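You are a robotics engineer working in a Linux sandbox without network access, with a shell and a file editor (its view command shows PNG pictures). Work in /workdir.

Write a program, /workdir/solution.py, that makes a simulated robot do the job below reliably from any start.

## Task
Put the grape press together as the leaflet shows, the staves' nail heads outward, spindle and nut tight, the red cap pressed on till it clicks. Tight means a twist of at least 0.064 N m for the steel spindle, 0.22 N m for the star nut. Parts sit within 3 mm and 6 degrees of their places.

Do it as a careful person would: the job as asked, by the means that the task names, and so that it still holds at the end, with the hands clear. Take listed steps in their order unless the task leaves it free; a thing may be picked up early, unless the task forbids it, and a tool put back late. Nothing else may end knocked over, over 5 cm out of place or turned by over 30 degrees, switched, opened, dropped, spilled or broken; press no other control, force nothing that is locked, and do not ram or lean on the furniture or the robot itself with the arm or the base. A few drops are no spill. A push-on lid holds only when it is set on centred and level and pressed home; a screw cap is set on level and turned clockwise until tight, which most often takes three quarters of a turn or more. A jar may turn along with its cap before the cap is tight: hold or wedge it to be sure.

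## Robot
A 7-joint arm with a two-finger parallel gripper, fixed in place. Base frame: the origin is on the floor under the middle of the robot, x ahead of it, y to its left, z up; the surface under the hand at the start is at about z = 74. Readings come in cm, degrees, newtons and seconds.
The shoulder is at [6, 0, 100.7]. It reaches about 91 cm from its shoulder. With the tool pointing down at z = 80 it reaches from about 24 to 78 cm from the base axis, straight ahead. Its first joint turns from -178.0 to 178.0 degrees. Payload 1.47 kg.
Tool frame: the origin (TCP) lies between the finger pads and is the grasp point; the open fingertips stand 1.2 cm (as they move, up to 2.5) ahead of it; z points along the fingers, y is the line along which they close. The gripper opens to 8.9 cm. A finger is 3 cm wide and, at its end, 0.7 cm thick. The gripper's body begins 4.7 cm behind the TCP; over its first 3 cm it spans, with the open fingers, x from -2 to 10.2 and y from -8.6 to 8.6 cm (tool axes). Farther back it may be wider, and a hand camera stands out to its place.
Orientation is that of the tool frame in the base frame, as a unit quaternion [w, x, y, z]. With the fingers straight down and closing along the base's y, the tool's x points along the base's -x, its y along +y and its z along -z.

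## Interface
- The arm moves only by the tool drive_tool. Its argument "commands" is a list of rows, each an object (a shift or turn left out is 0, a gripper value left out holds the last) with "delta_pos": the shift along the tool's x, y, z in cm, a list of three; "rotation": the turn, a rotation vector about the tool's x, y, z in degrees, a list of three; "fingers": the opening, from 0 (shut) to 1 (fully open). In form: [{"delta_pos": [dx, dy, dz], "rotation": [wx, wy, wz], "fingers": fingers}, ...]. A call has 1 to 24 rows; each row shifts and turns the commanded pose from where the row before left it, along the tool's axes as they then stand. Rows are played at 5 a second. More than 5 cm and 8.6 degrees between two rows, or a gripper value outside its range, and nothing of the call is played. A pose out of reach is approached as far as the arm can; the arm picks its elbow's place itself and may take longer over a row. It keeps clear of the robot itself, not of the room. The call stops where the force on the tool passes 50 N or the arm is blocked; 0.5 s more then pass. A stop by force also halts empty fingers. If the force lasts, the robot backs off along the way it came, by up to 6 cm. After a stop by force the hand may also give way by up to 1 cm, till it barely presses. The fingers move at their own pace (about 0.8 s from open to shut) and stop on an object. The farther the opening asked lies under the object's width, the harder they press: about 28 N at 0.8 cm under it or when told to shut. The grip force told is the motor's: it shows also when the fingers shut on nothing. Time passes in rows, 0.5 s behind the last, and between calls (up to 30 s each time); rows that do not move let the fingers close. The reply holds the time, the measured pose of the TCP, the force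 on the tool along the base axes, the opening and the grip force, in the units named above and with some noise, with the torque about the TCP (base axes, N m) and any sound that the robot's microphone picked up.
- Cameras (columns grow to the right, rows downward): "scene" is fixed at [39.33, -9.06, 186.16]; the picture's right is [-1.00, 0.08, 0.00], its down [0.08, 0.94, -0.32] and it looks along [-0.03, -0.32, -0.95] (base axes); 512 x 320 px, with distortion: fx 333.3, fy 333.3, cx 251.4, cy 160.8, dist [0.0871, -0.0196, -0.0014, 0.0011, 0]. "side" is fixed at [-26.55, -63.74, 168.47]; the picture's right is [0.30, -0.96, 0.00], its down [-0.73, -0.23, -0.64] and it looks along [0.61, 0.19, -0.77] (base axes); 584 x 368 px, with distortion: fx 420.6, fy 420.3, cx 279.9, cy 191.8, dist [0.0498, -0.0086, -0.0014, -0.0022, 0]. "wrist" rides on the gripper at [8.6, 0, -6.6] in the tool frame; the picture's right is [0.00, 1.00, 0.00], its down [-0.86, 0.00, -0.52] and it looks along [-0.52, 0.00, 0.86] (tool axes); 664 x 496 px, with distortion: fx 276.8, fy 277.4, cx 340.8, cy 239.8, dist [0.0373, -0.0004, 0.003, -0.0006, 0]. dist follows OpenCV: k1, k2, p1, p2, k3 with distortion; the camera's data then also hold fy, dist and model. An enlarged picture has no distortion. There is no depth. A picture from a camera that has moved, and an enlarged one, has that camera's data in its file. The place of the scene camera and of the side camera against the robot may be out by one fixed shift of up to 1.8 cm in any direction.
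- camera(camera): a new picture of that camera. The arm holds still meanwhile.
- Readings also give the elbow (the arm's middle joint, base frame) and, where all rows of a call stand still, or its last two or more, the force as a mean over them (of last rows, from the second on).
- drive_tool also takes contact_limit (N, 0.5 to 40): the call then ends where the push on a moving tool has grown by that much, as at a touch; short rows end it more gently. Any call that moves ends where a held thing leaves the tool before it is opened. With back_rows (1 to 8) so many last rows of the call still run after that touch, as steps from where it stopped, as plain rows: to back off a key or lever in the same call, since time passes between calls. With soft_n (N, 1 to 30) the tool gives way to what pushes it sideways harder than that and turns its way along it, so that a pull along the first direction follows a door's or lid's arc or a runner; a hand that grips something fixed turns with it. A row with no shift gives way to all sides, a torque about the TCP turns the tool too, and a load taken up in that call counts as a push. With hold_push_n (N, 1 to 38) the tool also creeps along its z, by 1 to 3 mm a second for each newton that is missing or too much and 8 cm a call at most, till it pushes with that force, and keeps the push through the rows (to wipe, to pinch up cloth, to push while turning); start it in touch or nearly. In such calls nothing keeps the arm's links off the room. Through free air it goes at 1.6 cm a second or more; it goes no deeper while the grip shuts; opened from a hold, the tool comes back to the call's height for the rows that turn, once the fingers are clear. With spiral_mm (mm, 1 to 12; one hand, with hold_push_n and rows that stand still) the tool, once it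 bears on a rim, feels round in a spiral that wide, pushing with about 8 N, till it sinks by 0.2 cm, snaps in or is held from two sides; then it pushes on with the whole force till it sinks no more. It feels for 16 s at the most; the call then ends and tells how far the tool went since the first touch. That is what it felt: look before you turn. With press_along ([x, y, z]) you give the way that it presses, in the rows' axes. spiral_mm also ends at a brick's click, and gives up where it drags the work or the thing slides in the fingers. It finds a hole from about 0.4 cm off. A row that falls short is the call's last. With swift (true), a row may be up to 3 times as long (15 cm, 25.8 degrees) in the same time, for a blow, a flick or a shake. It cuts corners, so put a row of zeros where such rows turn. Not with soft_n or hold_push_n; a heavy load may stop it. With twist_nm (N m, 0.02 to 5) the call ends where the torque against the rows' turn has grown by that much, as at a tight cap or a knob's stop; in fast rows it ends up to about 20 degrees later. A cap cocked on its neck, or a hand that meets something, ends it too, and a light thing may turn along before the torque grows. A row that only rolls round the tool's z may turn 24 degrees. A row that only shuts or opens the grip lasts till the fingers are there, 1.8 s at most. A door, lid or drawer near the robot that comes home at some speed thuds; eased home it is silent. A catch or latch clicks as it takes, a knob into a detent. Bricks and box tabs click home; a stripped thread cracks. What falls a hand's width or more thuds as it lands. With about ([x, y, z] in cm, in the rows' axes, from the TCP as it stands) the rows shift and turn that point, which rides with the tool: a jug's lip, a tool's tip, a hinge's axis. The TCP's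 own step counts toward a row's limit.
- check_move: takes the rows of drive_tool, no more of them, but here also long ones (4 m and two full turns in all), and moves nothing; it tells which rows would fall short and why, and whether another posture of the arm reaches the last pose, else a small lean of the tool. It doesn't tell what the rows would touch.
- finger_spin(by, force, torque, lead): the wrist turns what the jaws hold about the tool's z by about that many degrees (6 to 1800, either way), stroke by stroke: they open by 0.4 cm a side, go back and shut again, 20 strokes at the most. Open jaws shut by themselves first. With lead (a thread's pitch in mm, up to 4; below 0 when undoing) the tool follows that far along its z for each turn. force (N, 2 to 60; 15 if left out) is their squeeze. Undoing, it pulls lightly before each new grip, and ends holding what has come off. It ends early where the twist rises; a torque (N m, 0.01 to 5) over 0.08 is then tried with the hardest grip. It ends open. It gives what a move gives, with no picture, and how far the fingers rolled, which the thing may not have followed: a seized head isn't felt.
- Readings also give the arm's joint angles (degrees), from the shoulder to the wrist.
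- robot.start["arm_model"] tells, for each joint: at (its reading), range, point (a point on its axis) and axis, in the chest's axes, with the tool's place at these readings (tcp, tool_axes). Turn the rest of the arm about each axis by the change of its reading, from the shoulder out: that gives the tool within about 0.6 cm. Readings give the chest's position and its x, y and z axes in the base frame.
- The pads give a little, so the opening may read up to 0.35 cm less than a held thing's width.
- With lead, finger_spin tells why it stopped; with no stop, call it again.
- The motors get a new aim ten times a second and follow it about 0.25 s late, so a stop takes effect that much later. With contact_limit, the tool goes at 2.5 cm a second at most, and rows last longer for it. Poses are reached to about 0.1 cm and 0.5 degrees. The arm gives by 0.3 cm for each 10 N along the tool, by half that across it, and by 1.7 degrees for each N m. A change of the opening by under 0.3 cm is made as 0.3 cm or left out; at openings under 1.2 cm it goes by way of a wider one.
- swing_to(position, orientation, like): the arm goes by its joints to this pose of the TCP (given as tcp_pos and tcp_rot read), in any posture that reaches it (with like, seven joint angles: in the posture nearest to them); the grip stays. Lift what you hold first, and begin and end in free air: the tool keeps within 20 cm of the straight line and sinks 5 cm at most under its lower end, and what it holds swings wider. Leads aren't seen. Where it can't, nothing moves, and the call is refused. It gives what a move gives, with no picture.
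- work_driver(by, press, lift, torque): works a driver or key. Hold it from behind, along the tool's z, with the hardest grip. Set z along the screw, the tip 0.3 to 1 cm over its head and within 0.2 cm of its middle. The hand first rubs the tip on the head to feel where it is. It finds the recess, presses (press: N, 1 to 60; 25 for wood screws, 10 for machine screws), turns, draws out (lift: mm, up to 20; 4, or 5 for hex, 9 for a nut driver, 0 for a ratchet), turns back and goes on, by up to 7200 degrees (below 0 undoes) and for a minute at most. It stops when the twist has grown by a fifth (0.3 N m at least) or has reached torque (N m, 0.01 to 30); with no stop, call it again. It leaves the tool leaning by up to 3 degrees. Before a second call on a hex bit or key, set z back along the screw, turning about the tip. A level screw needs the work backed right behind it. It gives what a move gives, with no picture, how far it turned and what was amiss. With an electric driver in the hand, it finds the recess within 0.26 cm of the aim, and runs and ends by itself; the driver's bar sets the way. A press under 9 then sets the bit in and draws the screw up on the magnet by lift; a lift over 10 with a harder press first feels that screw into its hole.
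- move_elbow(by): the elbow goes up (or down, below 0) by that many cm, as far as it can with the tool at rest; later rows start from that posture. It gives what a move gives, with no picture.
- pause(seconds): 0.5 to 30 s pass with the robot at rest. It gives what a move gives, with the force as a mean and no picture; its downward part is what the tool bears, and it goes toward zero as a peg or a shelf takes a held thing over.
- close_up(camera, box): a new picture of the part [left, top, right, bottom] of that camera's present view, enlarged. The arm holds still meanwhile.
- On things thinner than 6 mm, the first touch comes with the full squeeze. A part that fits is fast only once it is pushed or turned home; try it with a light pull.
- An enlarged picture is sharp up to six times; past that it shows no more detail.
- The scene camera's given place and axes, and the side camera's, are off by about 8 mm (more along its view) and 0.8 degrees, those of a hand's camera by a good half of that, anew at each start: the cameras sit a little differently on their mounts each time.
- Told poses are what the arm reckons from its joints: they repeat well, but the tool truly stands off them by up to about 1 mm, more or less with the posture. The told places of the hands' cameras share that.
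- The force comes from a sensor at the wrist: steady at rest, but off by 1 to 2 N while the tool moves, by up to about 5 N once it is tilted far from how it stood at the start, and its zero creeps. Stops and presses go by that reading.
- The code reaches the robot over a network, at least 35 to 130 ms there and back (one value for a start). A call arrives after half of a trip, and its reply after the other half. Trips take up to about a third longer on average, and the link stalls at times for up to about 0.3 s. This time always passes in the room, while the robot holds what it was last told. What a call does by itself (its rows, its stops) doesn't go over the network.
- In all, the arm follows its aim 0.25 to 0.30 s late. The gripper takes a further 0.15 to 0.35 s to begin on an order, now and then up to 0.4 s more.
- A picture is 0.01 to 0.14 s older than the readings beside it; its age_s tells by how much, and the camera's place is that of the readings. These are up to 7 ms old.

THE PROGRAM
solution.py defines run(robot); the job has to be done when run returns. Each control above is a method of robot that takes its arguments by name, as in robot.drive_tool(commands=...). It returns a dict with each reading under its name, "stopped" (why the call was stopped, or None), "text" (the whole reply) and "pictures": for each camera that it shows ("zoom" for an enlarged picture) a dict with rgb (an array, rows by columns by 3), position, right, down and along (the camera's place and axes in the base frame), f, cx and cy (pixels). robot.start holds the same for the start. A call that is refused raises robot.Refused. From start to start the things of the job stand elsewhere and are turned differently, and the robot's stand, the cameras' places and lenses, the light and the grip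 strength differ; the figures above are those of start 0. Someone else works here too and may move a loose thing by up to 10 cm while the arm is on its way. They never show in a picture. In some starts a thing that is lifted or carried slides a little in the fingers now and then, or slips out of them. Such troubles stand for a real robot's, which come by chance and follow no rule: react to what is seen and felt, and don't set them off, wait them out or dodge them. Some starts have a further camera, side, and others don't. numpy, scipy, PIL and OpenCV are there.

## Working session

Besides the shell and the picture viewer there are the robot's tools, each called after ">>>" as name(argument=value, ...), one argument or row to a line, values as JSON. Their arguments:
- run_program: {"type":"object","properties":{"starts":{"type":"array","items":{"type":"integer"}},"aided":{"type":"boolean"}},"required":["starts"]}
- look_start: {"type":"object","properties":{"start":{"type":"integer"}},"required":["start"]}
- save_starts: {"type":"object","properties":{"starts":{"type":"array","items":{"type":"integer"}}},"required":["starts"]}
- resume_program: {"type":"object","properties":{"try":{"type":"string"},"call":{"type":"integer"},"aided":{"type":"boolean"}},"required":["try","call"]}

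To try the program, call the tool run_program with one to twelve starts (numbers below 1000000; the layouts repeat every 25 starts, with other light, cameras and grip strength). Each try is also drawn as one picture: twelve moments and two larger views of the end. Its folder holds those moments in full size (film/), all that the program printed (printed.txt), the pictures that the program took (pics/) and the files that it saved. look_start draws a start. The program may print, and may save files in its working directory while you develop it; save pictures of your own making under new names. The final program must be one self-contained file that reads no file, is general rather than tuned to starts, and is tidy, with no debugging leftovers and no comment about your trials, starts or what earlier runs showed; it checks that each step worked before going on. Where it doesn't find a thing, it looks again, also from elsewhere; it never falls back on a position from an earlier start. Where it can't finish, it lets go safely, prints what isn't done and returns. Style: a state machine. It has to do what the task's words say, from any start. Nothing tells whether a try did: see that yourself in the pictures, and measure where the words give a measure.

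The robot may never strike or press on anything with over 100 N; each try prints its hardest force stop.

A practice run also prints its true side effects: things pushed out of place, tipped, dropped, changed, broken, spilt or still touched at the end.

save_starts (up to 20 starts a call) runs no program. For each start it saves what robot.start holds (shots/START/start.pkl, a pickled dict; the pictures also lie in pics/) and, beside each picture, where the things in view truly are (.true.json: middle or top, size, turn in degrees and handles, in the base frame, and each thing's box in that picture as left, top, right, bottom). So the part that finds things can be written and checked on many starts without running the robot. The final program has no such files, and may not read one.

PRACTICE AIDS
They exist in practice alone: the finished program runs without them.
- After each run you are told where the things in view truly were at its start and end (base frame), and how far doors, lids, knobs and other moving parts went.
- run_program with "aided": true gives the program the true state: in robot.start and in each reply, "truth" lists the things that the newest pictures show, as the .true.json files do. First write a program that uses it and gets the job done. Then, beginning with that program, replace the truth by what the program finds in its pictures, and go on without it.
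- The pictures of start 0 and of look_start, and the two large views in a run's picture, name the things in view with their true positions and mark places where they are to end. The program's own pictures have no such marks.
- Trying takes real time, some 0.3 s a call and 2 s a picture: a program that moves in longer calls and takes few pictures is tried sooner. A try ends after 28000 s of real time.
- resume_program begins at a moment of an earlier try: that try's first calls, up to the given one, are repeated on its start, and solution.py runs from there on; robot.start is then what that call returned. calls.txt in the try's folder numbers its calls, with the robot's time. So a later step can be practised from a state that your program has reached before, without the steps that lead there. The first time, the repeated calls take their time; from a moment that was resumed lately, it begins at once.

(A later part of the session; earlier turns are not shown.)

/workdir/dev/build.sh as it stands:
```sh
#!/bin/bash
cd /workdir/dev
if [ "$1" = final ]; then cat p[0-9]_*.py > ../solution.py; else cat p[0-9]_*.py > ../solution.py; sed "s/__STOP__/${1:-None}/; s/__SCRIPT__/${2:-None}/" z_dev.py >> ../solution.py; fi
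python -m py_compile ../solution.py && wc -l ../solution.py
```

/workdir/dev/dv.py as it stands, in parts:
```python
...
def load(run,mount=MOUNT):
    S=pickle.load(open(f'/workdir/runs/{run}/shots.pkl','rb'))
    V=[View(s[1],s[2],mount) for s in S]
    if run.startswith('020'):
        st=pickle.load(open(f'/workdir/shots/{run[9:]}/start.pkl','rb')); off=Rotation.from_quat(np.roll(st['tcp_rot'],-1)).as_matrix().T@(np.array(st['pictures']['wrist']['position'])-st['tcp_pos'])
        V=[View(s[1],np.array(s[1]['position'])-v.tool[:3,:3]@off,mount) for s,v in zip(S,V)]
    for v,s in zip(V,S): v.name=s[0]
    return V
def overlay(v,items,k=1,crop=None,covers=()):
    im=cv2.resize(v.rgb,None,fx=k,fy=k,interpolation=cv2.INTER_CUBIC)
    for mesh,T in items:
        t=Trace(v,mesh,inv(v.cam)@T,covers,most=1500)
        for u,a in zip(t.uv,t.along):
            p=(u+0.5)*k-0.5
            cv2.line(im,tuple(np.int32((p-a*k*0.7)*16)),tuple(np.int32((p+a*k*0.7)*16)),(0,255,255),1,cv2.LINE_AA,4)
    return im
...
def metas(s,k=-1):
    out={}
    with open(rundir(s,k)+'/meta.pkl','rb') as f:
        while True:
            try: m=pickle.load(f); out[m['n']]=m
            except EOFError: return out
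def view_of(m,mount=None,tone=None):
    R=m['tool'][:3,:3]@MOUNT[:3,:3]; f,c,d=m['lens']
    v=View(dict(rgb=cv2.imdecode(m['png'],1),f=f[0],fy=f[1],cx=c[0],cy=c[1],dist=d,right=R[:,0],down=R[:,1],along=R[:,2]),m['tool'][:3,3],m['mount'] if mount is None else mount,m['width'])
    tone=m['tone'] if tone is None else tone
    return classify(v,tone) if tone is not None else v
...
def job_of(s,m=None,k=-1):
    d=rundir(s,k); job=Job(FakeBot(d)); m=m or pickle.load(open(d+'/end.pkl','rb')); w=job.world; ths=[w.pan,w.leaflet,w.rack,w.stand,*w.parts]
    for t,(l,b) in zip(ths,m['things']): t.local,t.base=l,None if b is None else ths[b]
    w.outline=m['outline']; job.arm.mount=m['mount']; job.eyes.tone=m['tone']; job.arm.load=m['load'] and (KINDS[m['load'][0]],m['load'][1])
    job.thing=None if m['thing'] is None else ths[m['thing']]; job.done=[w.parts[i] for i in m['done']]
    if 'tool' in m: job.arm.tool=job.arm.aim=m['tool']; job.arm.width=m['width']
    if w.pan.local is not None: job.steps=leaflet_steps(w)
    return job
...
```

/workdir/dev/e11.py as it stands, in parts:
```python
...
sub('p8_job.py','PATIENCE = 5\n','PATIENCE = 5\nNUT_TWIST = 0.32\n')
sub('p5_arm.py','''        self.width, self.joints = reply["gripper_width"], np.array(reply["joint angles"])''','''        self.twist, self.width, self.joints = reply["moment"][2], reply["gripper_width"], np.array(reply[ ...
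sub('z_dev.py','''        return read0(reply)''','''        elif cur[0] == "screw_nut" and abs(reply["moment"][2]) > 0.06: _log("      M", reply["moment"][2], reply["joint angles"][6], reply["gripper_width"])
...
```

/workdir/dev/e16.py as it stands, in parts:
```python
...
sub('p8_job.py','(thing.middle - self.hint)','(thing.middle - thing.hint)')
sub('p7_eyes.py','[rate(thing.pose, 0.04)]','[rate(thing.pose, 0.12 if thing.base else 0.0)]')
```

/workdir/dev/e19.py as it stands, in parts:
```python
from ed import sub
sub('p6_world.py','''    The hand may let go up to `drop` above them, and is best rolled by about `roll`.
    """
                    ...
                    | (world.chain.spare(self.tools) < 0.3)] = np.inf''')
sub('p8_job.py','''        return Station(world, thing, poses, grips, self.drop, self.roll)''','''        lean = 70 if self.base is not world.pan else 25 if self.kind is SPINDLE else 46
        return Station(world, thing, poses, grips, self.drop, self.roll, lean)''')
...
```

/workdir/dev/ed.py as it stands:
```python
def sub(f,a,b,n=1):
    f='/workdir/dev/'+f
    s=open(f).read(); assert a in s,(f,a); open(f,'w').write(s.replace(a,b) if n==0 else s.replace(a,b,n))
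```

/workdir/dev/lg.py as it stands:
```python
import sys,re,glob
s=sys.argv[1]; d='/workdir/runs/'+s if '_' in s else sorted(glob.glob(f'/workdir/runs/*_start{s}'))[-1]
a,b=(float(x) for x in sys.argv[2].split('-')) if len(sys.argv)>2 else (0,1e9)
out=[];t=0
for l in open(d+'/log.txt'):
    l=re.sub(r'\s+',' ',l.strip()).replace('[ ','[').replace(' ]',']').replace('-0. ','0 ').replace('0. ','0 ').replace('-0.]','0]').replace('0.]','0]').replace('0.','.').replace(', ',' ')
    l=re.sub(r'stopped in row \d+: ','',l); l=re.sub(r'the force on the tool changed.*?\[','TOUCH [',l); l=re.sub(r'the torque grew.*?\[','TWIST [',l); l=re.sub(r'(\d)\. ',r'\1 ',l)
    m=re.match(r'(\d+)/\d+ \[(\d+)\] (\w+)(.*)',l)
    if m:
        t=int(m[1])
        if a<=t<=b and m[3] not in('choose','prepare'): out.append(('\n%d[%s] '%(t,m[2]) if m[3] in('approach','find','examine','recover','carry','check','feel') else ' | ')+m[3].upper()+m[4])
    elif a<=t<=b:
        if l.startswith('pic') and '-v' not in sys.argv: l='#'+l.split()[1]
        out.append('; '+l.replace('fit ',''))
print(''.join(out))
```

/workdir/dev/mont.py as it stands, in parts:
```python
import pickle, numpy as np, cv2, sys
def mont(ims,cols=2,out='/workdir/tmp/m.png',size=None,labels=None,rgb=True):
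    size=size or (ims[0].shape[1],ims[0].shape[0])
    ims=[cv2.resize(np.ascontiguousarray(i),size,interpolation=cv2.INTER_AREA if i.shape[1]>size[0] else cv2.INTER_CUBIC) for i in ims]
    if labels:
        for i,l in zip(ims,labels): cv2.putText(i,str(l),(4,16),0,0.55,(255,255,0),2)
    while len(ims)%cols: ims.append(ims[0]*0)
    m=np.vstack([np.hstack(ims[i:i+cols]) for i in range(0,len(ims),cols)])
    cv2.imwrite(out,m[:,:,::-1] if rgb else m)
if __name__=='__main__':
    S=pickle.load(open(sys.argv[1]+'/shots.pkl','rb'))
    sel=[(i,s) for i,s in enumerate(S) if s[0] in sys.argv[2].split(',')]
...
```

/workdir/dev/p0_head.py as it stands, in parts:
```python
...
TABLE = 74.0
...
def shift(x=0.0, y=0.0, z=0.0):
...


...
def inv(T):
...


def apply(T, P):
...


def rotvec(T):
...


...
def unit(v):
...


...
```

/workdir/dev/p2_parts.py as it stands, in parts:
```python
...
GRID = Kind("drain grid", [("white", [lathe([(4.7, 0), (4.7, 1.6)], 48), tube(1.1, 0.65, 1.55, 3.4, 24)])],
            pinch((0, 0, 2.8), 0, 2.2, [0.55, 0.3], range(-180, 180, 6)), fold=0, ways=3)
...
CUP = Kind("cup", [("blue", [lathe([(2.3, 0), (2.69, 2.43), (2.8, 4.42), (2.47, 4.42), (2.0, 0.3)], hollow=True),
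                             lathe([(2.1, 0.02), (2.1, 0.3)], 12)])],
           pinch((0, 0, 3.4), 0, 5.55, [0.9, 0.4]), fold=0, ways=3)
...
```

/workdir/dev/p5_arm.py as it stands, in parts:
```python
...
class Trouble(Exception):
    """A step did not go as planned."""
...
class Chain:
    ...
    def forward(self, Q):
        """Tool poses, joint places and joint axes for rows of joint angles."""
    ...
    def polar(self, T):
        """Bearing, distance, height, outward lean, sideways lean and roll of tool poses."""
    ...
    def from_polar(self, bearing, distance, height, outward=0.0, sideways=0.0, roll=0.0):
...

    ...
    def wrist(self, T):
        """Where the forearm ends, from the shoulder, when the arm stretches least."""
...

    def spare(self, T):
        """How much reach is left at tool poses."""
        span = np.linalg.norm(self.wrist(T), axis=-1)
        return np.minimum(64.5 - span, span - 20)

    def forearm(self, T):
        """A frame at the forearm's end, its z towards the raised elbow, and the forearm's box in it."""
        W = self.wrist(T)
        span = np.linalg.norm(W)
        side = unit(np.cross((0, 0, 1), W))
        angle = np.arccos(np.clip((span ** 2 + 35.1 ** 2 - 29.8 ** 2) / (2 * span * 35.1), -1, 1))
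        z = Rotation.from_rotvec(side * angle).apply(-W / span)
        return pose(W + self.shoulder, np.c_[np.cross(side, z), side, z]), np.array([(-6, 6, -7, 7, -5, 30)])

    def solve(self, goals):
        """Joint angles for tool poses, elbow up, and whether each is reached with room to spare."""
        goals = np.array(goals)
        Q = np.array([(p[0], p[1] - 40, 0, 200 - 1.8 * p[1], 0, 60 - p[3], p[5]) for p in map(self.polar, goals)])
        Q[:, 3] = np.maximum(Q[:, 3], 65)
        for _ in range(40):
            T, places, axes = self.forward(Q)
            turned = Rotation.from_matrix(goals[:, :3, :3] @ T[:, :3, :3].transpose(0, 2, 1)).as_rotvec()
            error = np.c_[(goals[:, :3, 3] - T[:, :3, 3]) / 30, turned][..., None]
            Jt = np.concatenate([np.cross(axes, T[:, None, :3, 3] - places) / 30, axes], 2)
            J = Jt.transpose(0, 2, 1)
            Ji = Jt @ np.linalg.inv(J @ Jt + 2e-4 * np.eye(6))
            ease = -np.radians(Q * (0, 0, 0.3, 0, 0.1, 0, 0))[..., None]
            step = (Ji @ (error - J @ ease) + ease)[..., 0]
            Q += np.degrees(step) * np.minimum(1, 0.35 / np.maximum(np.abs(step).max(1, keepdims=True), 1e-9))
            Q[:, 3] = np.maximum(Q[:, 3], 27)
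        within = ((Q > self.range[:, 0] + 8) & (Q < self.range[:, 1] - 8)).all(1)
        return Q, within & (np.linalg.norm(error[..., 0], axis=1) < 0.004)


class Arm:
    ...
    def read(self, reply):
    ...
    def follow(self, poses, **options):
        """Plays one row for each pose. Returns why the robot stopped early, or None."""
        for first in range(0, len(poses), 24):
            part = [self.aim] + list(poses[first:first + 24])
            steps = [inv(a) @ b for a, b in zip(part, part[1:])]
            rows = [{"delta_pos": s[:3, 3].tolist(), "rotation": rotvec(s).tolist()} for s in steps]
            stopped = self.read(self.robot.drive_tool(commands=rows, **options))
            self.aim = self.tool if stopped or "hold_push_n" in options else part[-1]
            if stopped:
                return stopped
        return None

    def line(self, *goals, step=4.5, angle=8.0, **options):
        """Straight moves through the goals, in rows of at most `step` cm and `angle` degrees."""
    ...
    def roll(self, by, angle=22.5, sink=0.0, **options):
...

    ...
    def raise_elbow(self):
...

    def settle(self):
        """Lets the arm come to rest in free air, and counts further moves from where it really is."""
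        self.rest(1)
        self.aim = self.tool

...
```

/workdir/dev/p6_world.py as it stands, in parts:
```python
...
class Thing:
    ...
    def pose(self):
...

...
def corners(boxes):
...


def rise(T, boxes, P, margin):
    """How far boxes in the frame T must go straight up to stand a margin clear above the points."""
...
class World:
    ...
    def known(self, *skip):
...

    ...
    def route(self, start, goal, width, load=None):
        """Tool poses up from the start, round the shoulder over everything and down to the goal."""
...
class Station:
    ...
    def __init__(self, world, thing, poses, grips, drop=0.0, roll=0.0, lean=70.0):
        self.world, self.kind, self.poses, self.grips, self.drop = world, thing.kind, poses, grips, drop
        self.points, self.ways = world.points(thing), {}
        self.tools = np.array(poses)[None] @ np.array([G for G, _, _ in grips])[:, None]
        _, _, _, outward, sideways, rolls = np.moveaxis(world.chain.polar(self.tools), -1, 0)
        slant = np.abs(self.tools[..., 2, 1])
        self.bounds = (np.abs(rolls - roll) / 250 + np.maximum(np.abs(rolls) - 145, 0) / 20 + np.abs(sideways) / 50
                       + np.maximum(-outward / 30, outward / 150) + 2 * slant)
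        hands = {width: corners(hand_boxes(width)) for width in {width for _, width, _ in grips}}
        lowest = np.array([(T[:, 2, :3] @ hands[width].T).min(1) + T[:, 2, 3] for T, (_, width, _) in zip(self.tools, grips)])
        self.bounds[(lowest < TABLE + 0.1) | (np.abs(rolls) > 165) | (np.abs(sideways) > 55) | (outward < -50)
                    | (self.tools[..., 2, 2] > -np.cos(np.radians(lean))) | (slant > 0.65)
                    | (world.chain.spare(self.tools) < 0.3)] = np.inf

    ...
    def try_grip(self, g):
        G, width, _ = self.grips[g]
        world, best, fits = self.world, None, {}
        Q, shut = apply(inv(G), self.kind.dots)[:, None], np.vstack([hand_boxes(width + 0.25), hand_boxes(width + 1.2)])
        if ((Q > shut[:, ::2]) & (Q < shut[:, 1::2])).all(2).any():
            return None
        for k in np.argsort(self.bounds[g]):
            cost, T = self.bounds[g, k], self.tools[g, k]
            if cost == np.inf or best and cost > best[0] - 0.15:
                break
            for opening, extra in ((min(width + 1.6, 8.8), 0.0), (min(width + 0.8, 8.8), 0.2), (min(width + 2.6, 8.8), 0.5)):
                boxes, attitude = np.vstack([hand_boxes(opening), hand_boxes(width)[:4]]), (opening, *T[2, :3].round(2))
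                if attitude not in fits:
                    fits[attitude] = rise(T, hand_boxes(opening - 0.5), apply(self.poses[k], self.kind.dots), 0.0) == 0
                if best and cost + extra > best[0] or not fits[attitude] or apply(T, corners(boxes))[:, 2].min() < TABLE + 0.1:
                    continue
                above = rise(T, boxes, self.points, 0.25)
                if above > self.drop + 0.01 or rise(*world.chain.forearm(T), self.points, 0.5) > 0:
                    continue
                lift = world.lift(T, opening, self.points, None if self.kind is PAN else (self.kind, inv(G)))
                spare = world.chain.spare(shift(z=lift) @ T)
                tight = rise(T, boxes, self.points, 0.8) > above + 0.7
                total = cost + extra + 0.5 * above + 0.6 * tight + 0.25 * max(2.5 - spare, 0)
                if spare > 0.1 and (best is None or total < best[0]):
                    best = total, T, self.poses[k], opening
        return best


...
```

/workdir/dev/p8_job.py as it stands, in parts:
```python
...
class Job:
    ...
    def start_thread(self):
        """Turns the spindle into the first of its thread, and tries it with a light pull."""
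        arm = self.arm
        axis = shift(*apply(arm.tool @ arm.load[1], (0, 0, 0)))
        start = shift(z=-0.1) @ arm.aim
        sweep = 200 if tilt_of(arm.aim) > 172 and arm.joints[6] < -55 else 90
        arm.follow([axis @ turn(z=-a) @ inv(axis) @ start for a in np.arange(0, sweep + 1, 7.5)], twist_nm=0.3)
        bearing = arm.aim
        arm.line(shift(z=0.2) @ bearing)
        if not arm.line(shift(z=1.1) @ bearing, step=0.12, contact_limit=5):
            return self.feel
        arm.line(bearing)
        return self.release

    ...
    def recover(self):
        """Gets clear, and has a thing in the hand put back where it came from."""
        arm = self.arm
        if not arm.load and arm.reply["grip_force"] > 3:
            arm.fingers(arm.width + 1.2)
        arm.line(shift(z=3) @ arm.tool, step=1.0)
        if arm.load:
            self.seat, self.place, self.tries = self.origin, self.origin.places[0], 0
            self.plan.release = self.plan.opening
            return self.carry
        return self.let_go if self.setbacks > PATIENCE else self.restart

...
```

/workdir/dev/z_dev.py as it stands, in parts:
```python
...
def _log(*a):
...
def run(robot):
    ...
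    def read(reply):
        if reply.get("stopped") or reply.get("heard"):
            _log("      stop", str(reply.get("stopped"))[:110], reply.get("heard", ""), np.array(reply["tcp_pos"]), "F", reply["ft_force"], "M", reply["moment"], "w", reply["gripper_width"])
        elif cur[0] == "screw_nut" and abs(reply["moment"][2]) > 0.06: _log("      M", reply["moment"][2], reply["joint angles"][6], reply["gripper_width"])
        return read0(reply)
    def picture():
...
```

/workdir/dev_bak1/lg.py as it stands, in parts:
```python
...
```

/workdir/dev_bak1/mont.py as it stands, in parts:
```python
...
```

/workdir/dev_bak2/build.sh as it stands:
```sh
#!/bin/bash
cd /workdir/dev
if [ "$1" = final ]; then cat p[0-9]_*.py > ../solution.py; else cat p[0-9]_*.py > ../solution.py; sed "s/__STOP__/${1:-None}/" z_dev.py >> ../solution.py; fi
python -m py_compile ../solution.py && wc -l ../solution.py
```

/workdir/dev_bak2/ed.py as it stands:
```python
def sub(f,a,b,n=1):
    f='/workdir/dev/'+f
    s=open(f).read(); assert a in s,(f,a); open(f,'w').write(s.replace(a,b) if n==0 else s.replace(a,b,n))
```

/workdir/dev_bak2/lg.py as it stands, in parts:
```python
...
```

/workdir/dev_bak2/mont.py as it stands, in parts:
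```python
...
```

```bash
cd /workdir/dev; python lg.py 024_start6 360-400 | cut -c1-400; python lg.py 024_start7 1070-1215 -v | cut -c1-620;  python lg.py 024_start8 1120-1145 -v | cut -c1-500
```

```text
373[1] CHECK; #28; pan+ r.25 s.81 [-.11 -.03 0] [0 0 0]; spindle r.50 s.86 [.03 -.02 .02] [.1 .1 0]; colour .36
375[2] APPROACH drain grid w2.2 o3.8 take [-23 60 79 36 -5 7.] leave [6 55 86 36 -2 3.] -> pan; #29; drain grid r.70 s.95 [-.03 -.03 0] [0 0 0] | GRASP; TROUBLE the fingers missed the drain grid
396[2] RECOVER
397[2] EXAMINE; #30; #31; #32; out drain grid 1.14 [68.8 -24.7 75.] [0 0 -1.] .72 [68.8 -24.7 74.8] [-.01 0 1.]

1078[6] EXAMINE; pic 102 err [0 0 0] q [-37 43 -8 70 6 67 33]; pic 103 err [0 0 0] q [-30 50 -22 61 18 72 108]; pic 104 err [0 0 0] q [-47 44 5 70 -3 67 -44]; out cup .96 [55.1 -46.2 76.8] [.03 .02 1.] .73 [55.1 -46.3 76.4] [.02 .99 -.11]
1092[6] APPROACH cup w5.5 o7.2 take [-44 67 77 63 24 -20] leave [-44 64 77 -11 -27 -69.] -> table80; pic 105 err [0 0 0] q [-85 39 27 126 -43 -43 0]; cup r.25 s.61 [-.07 .04 0] [-.4 -.8 0] | GRASP; stop TOUCH [54.28 -45.78 8.15] F [.3 -.2 .0] M [.01 .01 .0] w 7.18; TROUBLE the fingers met something on their way to the cup
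1117[6] RECOVER
1118[6] EXAMINE; pic 106 err [0 0 0] q [-52 43 12 71 -9 67 -31]; pic 107 err [0 0 0] q [-41 44 -3 69 2 68 45]; pic 108 err [0 0 0] q [-57 51 24 60 -20 73 -107]; out cup .97 [55.1 -46.2 76.7] [.03 .01 1.] .77 [55.2 -46.2 76.5] [-.02 1 -.06]
1134[6] APPROACH cup w5.5 o7.2 take [-44 67 77 54 42 -37.] leave [-44 64 77 -11 -27 -69.] -> table80; pic 109 err [0 0 0] q [-79 39 23 110 102 39 -149]; cup r.25 s.58 [-.13 .03 -.01] [-.2 -1.4 0] | GRASP; stop TOUCH [54.36 -46.17 81.12] F [.8 -.1 1.0] M [.02 .14 -.02] w 7.18; TROUBLE the fingers met something on their way to the cup
1158[6] RECOVER
1160[6] EXAMINE; pic 110 err [0 0 0] q [-38 45 -11 66 9 68 -85]; pic 111 err [0 0 0] q [-28 45 -24 70 19 69 -9]; pic 112 err [0 0 0] q [-34 46 -14 66 10 69 76]; out cup .97 [55.1 -46.2 76.8] [.04 -.01 1.] .70 [55.1 -46.2 76.3] [-.7 .71 -.11]
1173[6] APPROACH cup w5.5 o7.2 take [-44 67 77 56 38 -35.] leave [-44 64 77 -11 -27 -69.] -> table80; stop the force on the tool passed its limit at 50 N (the readings are from after the stop); the [49.76 -45.15 83.65] F [.2 .3 -.6] M [-.03 -.07 -.04] w 7.18; TROUBLE the arm did not get through (the force on the tool passed its limit at 50 N (the readings are from after the stop); the commanded pose is now the measured one)
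1194[6] RECOVER
1195[6] EXAMINE; pic 113 err [0 0 0] q [-46 44 2 68 -2 68 -45]; pic 114 err [0 0 0] q [-35 44 -12 69 9 68 31]; pic 115 err [0 0 0] q [-36 50 -11 59 9 72 112]; out cup .94 [55.1 -46.2 76.8] [.03 .01 1.] .73 [55.2 -46.3 76.4] [.16 -.98 -.14]
1208[6] APPROACH cup w5.5 o7.2 take [-44 67 77 57 37 -33.] leave [-44 64 77 -11 -27 -69.] -> table80; stop the force on the tool passed its limit at 50 N (the readings are from after the stop); the [49.66 -45.41 83.7] F [-.2 .2 .1] M [.0 .01 -.03] w 7.18; TROUBLE the arm did not get through (the force on the tool passed its limit at 50 N (the readings are from after the stop); the commanded pose is now the measured one)
 | LOWER; stop TOUCH [55.2 -39.25 82.14] F [-1.0 .2 2.4] M [.15 .09 .05] w 5.49
1122[6] FEEL [.18 -.18 4.28] F [-1 .2 2.4]
1123[6] CARRY w 5.49 F [.2 .1 -1.2]; pic 103 err [0 0 0] q [-36 49 -2 124 2 -64 2]; cup r.25 s.86 [0 0 0] [0 0 0] | LOWER; stop TOUCH [55.21 -39.25 82.14] F [-.7 -.1 1.5] M [.11 .05 .03] w 5.49
1127[6] FEEL [.19 -.18 4.28] F [-.7 -.1 1.5]
1128[6] CARRY w 5.49 F [.3 0 -1.2]; pic 104 err [0 0 0] q [-36 49 -2 124 2 -64 2]; cup r.25 s.87 [0 0 0] [0 0 0] | LOWER; stop TOUCH [55.24 -39.19 82.07] F [-.5 1.1 .6] M [.05 .03 -.03] w 5.49
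1132[6] FEEL [.22 -.12 4.21] F [-.5 1.1 .6]
1134[6] CARRY w 5.49 F [.1 .1 -1.3]; pic 105 err [0 0 0] q [-35 49 -3 124 2 -64 2]; cup r.25 s.85 [0 0 0] [0 0 0] | LOWER; stop TOUCH [55.24 -39.22 82.15] F [-.7 .3 1.2] M [.09 .04 .02] w 5.49
1138[6] FEEL [.22 -.15 4.29] F [-.7 .3 1.2]
1139[6] CARRY w 5.49 F [.1 -.1 -1.2]; stop the force on the tool passed its limit at 50 N (the readings are from after the stop); the c [55.25 -39.19 82.15] F [.3 .0 -1.3] M [-.05 -.05 -.03] w 5.49; TROUBLE the arm did not get through (the force on the tool passed its limit at 50 N (the readings are from after the stop); the commanded pose is now the measured one)
1140[6] RECOVER
1141[6] CARRY w 5.49 F [.3 0 -1.2]; pic 106 err [0 0 0] q [-36 46 -2 74 1 63 -8]; cup r.25 s.85 [-.01 0 .01] [0 .1 -.1] | LOWER
```

```bash
cd /workdir/dev; python - <<'E'
from dv import *
ims=[]
for run,n in (('024_start6',29),('024_start6',30),('024_start7',103),('024_start7',105),('024_start7',109),('024_start8',103)):
    M=metas(run); job=job_of(run,M[n]); v=view_of(M[n])
    items=[(t.kind.mesh,t.pose) for t in job.world.known() if t.kind in (CUP,GRID)]
    if job.arm.load: items.append((job.arm.load[0].mesh,v.tool@job.arm.load[1]))
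    ims.append(overlay(v,items))
mont(ims,3,size=(530,396))
c=job.arm.chain
for d,l in ((45,60),(45,40),(52,50),(52,70),(60,70),(38,20),(38,0),(30,0)):
    T=c.from_polar(0,d,84,l,0,0); print(d,l,c.solve([T])[0][0].round(),np.linalg.norm(c.wrist(T)).round(1))
E
ls ../runs/024_start8/film | head -20; ls ../runs/024_start8
```

```text
45 60 [  0.  26.   0. 163.  -0. -69.   0.] 22.7
45 40 [  0.   5.   0. 162.  -0. -26.   0.] 23.5
52 50 [  0.  20.   0. 151.  -0. -40.   0.] 29.0
52 70 [  0.  39.   0. 148.  -0. -77.   0.] 30.4
60 70 [  0.  42.   0. 133.  -0. -65.   0.] 37.5
38 20 [  0. -13.  -0. 163.   0.  10.  -0.] 22.8
38 0 [  0.  -5.  -0. 146.   0.  39.  -0.] 31.4
30 0 [  0. -21.   0. 161.  -0.  40.  -0.] 23.8
00_0s.png
01_38s.png
02_91s.png
03_142s.png
04_214s.png
05_311s.png
06_499s.png
07_707s.png
08_918s.png
09_1072s.png
10_1253s.png
11_1392s.png
calls.txt
end.pkl
film
film.png
log.txt
meta.pkl
pics
printed.txt
solution.py
start.pkl
```

View /workdir/tmp/m.png

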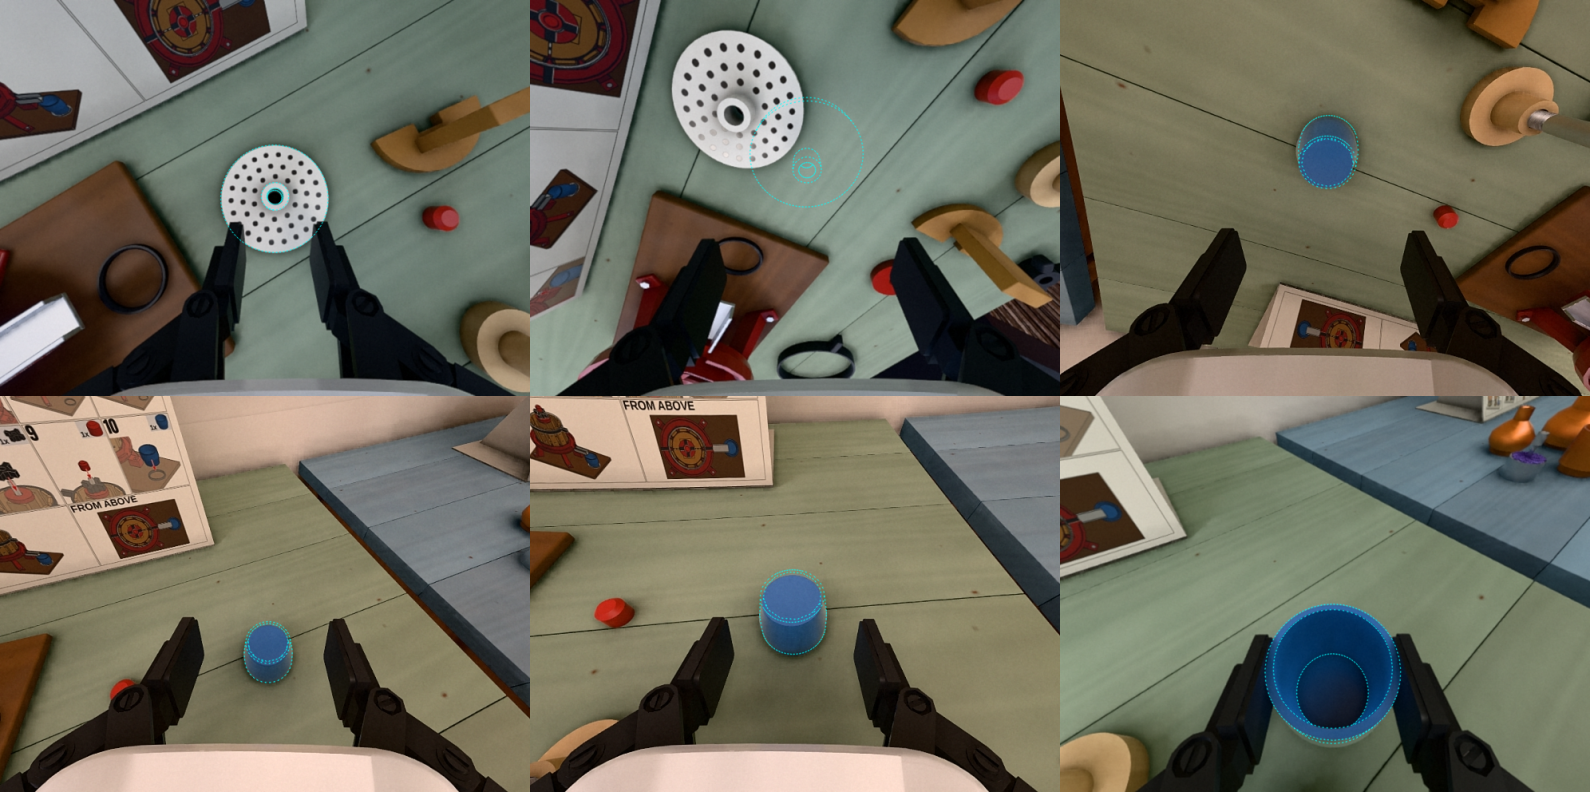

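```bash
cd /workdir/dev; cat > /tmp/e1.py <<'E'
from ed import sub
s=open('p5_arm.py').read()
a=s.index('    def forearm(self, T):'); b=s.index('    def solve(self, goals):')
s=s[:a]+'''    def forearm(self, T):
        """A frame at the forearm's end, its z towards the raised elbow, and the forearm's box in it."""
        z = T[:3, 2]
        neck = T[:3, 3] - 24.67 * z - self.shoulder
        side = unit(np.cross((0, 0, 1), neck))
        offset = under = unit(np.cross(side, z))
        for _ in range(2):
            W = neck + 7.6 * offset
            span = np.linalg.norm(W)
            angle = np.arccos(np.clip((span ** 2 + 35.1 ** 2 - 29.8 ** 2) / (2 * span * 35.1), -1, 1))
            up = unit(Rotation.from_rotvec(side * angle).apply(-W) * 1.0)
            across = up - (up @ z) * z
            offset = unit(across * np.sign(across @ under) + 0.1 * under)
        side = unit(np.cross(up, np.cross(side, up)))
        return pose(W + self.shoulder, np.c_[np.cross(side, up), side, up]), np.array([(-6, 6, -7, 7, -5, 30)])

'''.replace(' * 1.0','')+s[b:]
open('p5_arm.py','w').write(s)
sub('p5_arm.py','span - 20)','span - 26)')
sub('p5_arm.py','''            self.aim = self.tool if stopped or "hold_push_n" in options else part[-1]
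''','''            miss = inv(part[-1]) @ self.tool
            if not stopped and "hold_push_n" not in options and (np.linalg.norm(miss[:3, 3]) > 2.5 or np.linalg.norm(rotvec(miss)) > 12):
                self.aim = self.tool
                raise Trouble("the arm fell short of its aim")
            self.aim = self.tool if stopped or "hold_push_n" in options else part[-1]
''')
sub('p5_arm.py','''    def settle(self):''','''    def twisted(self):
        """Whether the elbow or the wrist has swung round into a posture that is not planned for."""
        return abs(self.joints[2]) > 70 or abs(self.joints[4]) > 115

    def untwist(self):
        """Takes up the usual posture again, high over the table."""
        high = self.chain.from_polar(self.chain.polar(self.aim)[0], 46, TABLE + 46)
        rows = int(max(high[2, 3] - self.aim[2, 3], 0) / 4) + 1
        self.read(self.robot.drive_tool(commands=[{"delta_pos": (4 * self.aim[2, :3]).tolist()}] * rows))
        self.read(self.robot.swing_to(position=high[:3, 3].tolist(), like=self.chain.solve([high])[0][0].tolist(),
                                      orientation=np.roll(Rotation.from_matrix(high[:3, :3]).as_quat(), 1).tolist()))
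        self.aim = self.tool

    def settle(self):''')
sub('p7_eyes.py','''        arm = self.arm
        stopped = arm.line(*self.world.route(arm.aim, goal, arm.width, arm.load))
        if stopped:
            raise Trouble(f"the arm did not get through ({stopped})")
        arm.raise_elbow()
''','''        arm = self.arm
        for again in (False, True):
            stopped = arm.line(*self.world.route(arm.aim, goal, arm.width, arm.load))
            if stopped:
                raise Trouble(f"the arm did not get through ({stopped})")
            arm.raise_elbow()
            if again or not arm.twisted():
                break
            arm.untwist()
''')
sub('p8_job.py','''        arm.line(shift(z=3) @ arm.tool, step=1.0)
        if arm.load:
            self.seat''','''        arm.line(shift(z=3) @ arm.tool, step=1.0)
        if arm.twisted():
            arm.untwist()
        if arm.load:
            self.seat''')
sub('p6_world.py','''                if above > self.drop + 0.01 or rise(*world.chain.forearm(T), self.points, 0.5) > 0:
                    continue
''','''                F, forearm = world.chain.forearm(T)
                if above > self.drop + 0.01 or rise(F, forearm, self.points, 0.5) or apply(F, corners(forearm))[:, 2].min() < TABLE:
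                    continue
''')
E
PYTHONPATH=. python /tmp/e1.py; python - <<'E'
from dv import *
job=job_of('024_start3'); c=job.arm.chain
for p in ((50,0,0),(50,30,0),(55,60,0),(60,70,0),(50,0,45),(50,20,45),(55,40,30),(67,56,38),(67,63,24),(45,-20,20)):
    T=c.from_polar(0,p[0],84,p[1],p[2],0); Q,ok=c.solve([T]); _,pl,ax=c.forward(Q); F,_=c.forearm(T)
    # joint 6 centre: point on axis 6 nearest to axis 5
    p5,a5,p6,a6=pl[0,4],ax[0,4],pl[0,5],ax[0,5]; J=p6+a6*((p5-p6)@a6)
    print(p,ok,Q[0,4:6].round(),(F[:3,3]-J).round(1),F[:3,2].round(2),(-a5).round(2))
E
```

```text
(50, 0, 0) [ True] [-0. 45.] [-0. -0. -0.] [-0.84  0.    0.54] [-0.7  -0.    0.71]
(50, 30, 0) [ True] [-0. -4.] [-0. -0. -0.] [-0.62  0.    0.78] [-0.44 -0.    0.9 ]
(55, 60, 0) [ True] [ -0. -55.] [ 0. -0. -0.] [-0.3   0.    0.96] [-0.08 -0.    1.  ]
(60, 70, 0) [ True] [ -0. -65.] [ 0. -0. -0.] [-0.3   0.    0.95] [-0.08 -0.    1.  ]
(50, 0, 45) [ True] [45. 67.] [-0.5 -0.4 -0.4] [-0.78  0.25  0.57] [-0.66  0.17  0.73]
(50, 20, 45) [ True] [66. 53.] [-0.7 -0.2 -0.5] [-0.71  0.2   0.67] [-0.57  0.15  0.8 ]
(55, 40, 30) [ True] [98. 32.] [  0.1 -12.3  -8.7] [-0.56  0.3   0.77] [-0.57  0.06  0.82]
(67, 56, 38) [ True] [-33. -11.] [ 4.8 -8.3 -1.7] [-0.63  0.25  0.73] [-0.62 -0.61  0.49]
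(67, 63, 24) [ True] [-43. -50.] [ 0.2 -0.5  0.1] [-0.54  0.17  0.82] [-0.35  0.07  0.93]
(45, -20, 20) [ True] [17. 73.] [-0.1 -0.3 -0.1] [-0.87  0.13  0.48] [-0.74  0.1   0.66]
```

```bash
cd /workdir/dev; cat > /tmp/e1.py <<'E'
from ed import sub
sub('p5_arm.py','span - 26)','span - 20)')
sub('p6_world.py','''        self.bounds[(lowest < TABLE + 0.1) | (np.abs(rolls) > 165) | (np.abs(sideways) > 55) | (outward < -50)
''','''        cramped = (outward > 25) & ((np.abs(sideways) > 20) | (np.linalg.norm(world.chain.wrist(self.tools), axis=-1) < 28))
        self.bounds[(lowest < TABLE + 0.1) | (np.abs(rolls) > 165) | (np.abs(sideways) > 55) | (outward < -50) | cramped
''')
sub('z_dev.py','''        return read0(reply)''','''        if "short" in reply.get("text", ""): _log("      text", reply["text"][:300].replace("\\n", " "))
        return read0(reply)''')
E
PYTHONPATH=. python /tmp/e1.py; cat t30.py; (python t28.py 0 1 2 3 4 5 > /tmp/a.txt 2>&1 &  python t28.py 6 7 8 9 10 11 > /tmp/b.txt 2>&1; wait); cut -c1-260 /tmp/a.txt /tmp/b.txt | tail -40
```

```text
from t28 import *
import copy
s=int(sys.argv[1]); rng=np.random.default_rng(s)
for name in sys.argv[2:]:
    kind=globals()[name]; job=fresh(s); w=job.world
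    step=[k for k,x in enumerate(job.steps) if x.kind is kind][0]+(3 if kind is STAVE else 0)
    for seat in job.steps[:step]:
        th=min([t for t in w.parts if t.kind is seat.kind and t not in job.done],key=job.turn_of); th.put(shift(z=-seat.travel)@seat.frame@seat.places[0],seat.base); job.done.append(th)
    th=min([t for t in w.parts if t.kind is kind and t not in job.done],key=job.turn_of); home=th.middle
    for rest in kind.rests:
        if tilt_of(rest)<1 and kind not in(STAVE,SPINDLE): continue
        for k in range(2):
            job.done[step:]=[]; job.moves=0; th.put(None); th.put(shift(*home)); spot=w.free_spots(th,rest,home)[k]; th.put(spot[rng.integers(len(spot))])
            print(name,(-rest[2,:3]).round(1),' '.join(dry(job,step+1,True)),flush=True)
0 63.1 spin grid(w2.2 36,-1|36,-3)[8s] stav stav(w0.8 5,9|5,-9) stav(w0.8 -4,-9|6,8) 5st stav(w0.8 3,9|-6,8) stav(w0.8 12,28|2,30) hoop boar(w4.0 9,5|10,-1) boar>0(w4.0 30,0|30,1) boar>0 boar plat nut cap cup spou>22(w2.5 35,-13|-4,37) spou(w2.5 2,-23|0,0) 30
1 69.5 hoop>0 plat>0 nut>0 SLIDE 8.8 spin grid(w2.2 36,3|36,-4) 5st stav stav stav(w0.8 2,10|7,7) stav>rack(w2.8 20,-2|20,-2) stav stav>rack(w2.8 20,-3|20,-2) stav hoop boar boar>0(w1.4 38,13|-10,39) boar plat nut cap cup spou>22(w2.5 7,-2|0,7) spou(w2.5 2,-23
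2 62.7 spin grid(w2.2 36,-6|36,5)[12s] stav stav(w0.8 4,9|4,-9) stav(w0.8 -3,-9|7,7) stav(w0.8 4,9|8,-6) 5st stav hoop boar boar>0(w1.4 19,-7|-2,-20) boar plat nut cap cup spou>0(w5.6 29,5|4,20) spou 36
3 61.3 spin grid(w2.2 36,6|35,6)[11s] 5st stav stav stav(w0.8 6,8|8,6) stav(w0.8 6,8|-5,9) stav(w0.8 18,24|6,29) hoop boar boar>0(w1.4 19,6|-3,-20) boar plat nut cap cup spou(w2.5 16,-17|0,0) 25
4 53.1 spin grid(w2.2 36,-6|36,3)[13s] 5st stav stav stav(w0.8 5,9|8,5) stav(w0.8 11,28|-12,28) stav(w0.8 13,27|9,29) hoop boar boar plat nut cap cup spou>22(w2.5 5,-5|-1,7) spou(w2.5 1,-23|0,0) 32
5 64.6 hoop>0 plat>0 SLIDE 3.7 spin grid(w2.2 35,-10|35,-6)[15s] 5st stav stav stav(w0.8 4,9|8,6) stav(w0.8 11,28|-15,26) stav(w0.8 16,37|7,39) hoop boar boar plat nut cap cup spou>22 spou(w2.5 0,-23|0,0) 36
6 56.1 spin grid(w2.2 36,-5|36,-2)[15s] 5st 5st hoop boar boar plat nut cap cup spou>0(w5.6 -31,-15|-4,30) spou 42
7 54.8 spin grid(w2.2 35,6|36,-3)[13s] 5st 5st hoop(w1.0 10,1|2,10) boar>0 boar boar plat nut cap cup spou(w2.5 -18,-14|0,0) 27
8 63.0 spin grid(w2.2 36,-2|36,-4)[13s] stav stav(w0.8 6,8|4,-9) stav(w0.8 -5,-9|6,8) stav(w0.8 5,8|9,-5) 5st stav hoop boar boar plat nut cap cup spou(w2.5 -9,9|1,-10) 28
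9 59.4 spin grid(w2.2 19,-31|36,4)[16s] 5st stav stav stav(w0.8 6,8|8,6) stav(w0.8 10,17|-8,18) stav(w0.8 22,33|10,39) hoop boar boar(w4.0 3,10|-10,2) plat nut cap cup spou(w2.5 -16,-17|0,0) 28
10 67.6 hoop>0 cap>0 SLIDE 6.7 spin grid(w2.2 36,-1|36,-6)[13s] 5st stav stav(w0.8 5,9|-9,4) stav(w0.8 5,9|7,7) stav(w0.8 13,27|-15,26) stav(w0.8 19,35|7,39) hoop boar boar plat nut cap cup spou(w2.5 8,-21|0,0) 30
11 60.3 spin grid(w2.2 36,-4|35,-6)[9s] 5st stav stav stav stav>rack(w2.8 10,-1|10,-1) stav stav>rack(w2.8 10,-1|10,-1) stav hoop boar boar(w4.0 27,-13|29,6) plat nut cap cup(w5.5 10,-1|8,-6) spou(w2.5 12,-2|0,0) 41
```

```bash
cd /workdir/dev; cat > /tmp/e1.py <<'E'
from ed import sub
sub('p8_job.py','''        arm.line(shift(z=3) @ arm.tool, step=1.0)
        if arm.twisted():
            arm.untwist()
''','''        if arm.twisted():
            arm.untwist()
        else:
            arm.line(shift(z=3) @ arm.tool, step=1.0)
''')
E
PYTHONPATH=. python /tmp/e1.py; ./build.sh None "[-1,-2,-3,4,-14,15,-16,-17,-18,-19,-20]"
```

```text
2179 ../solution.py
```

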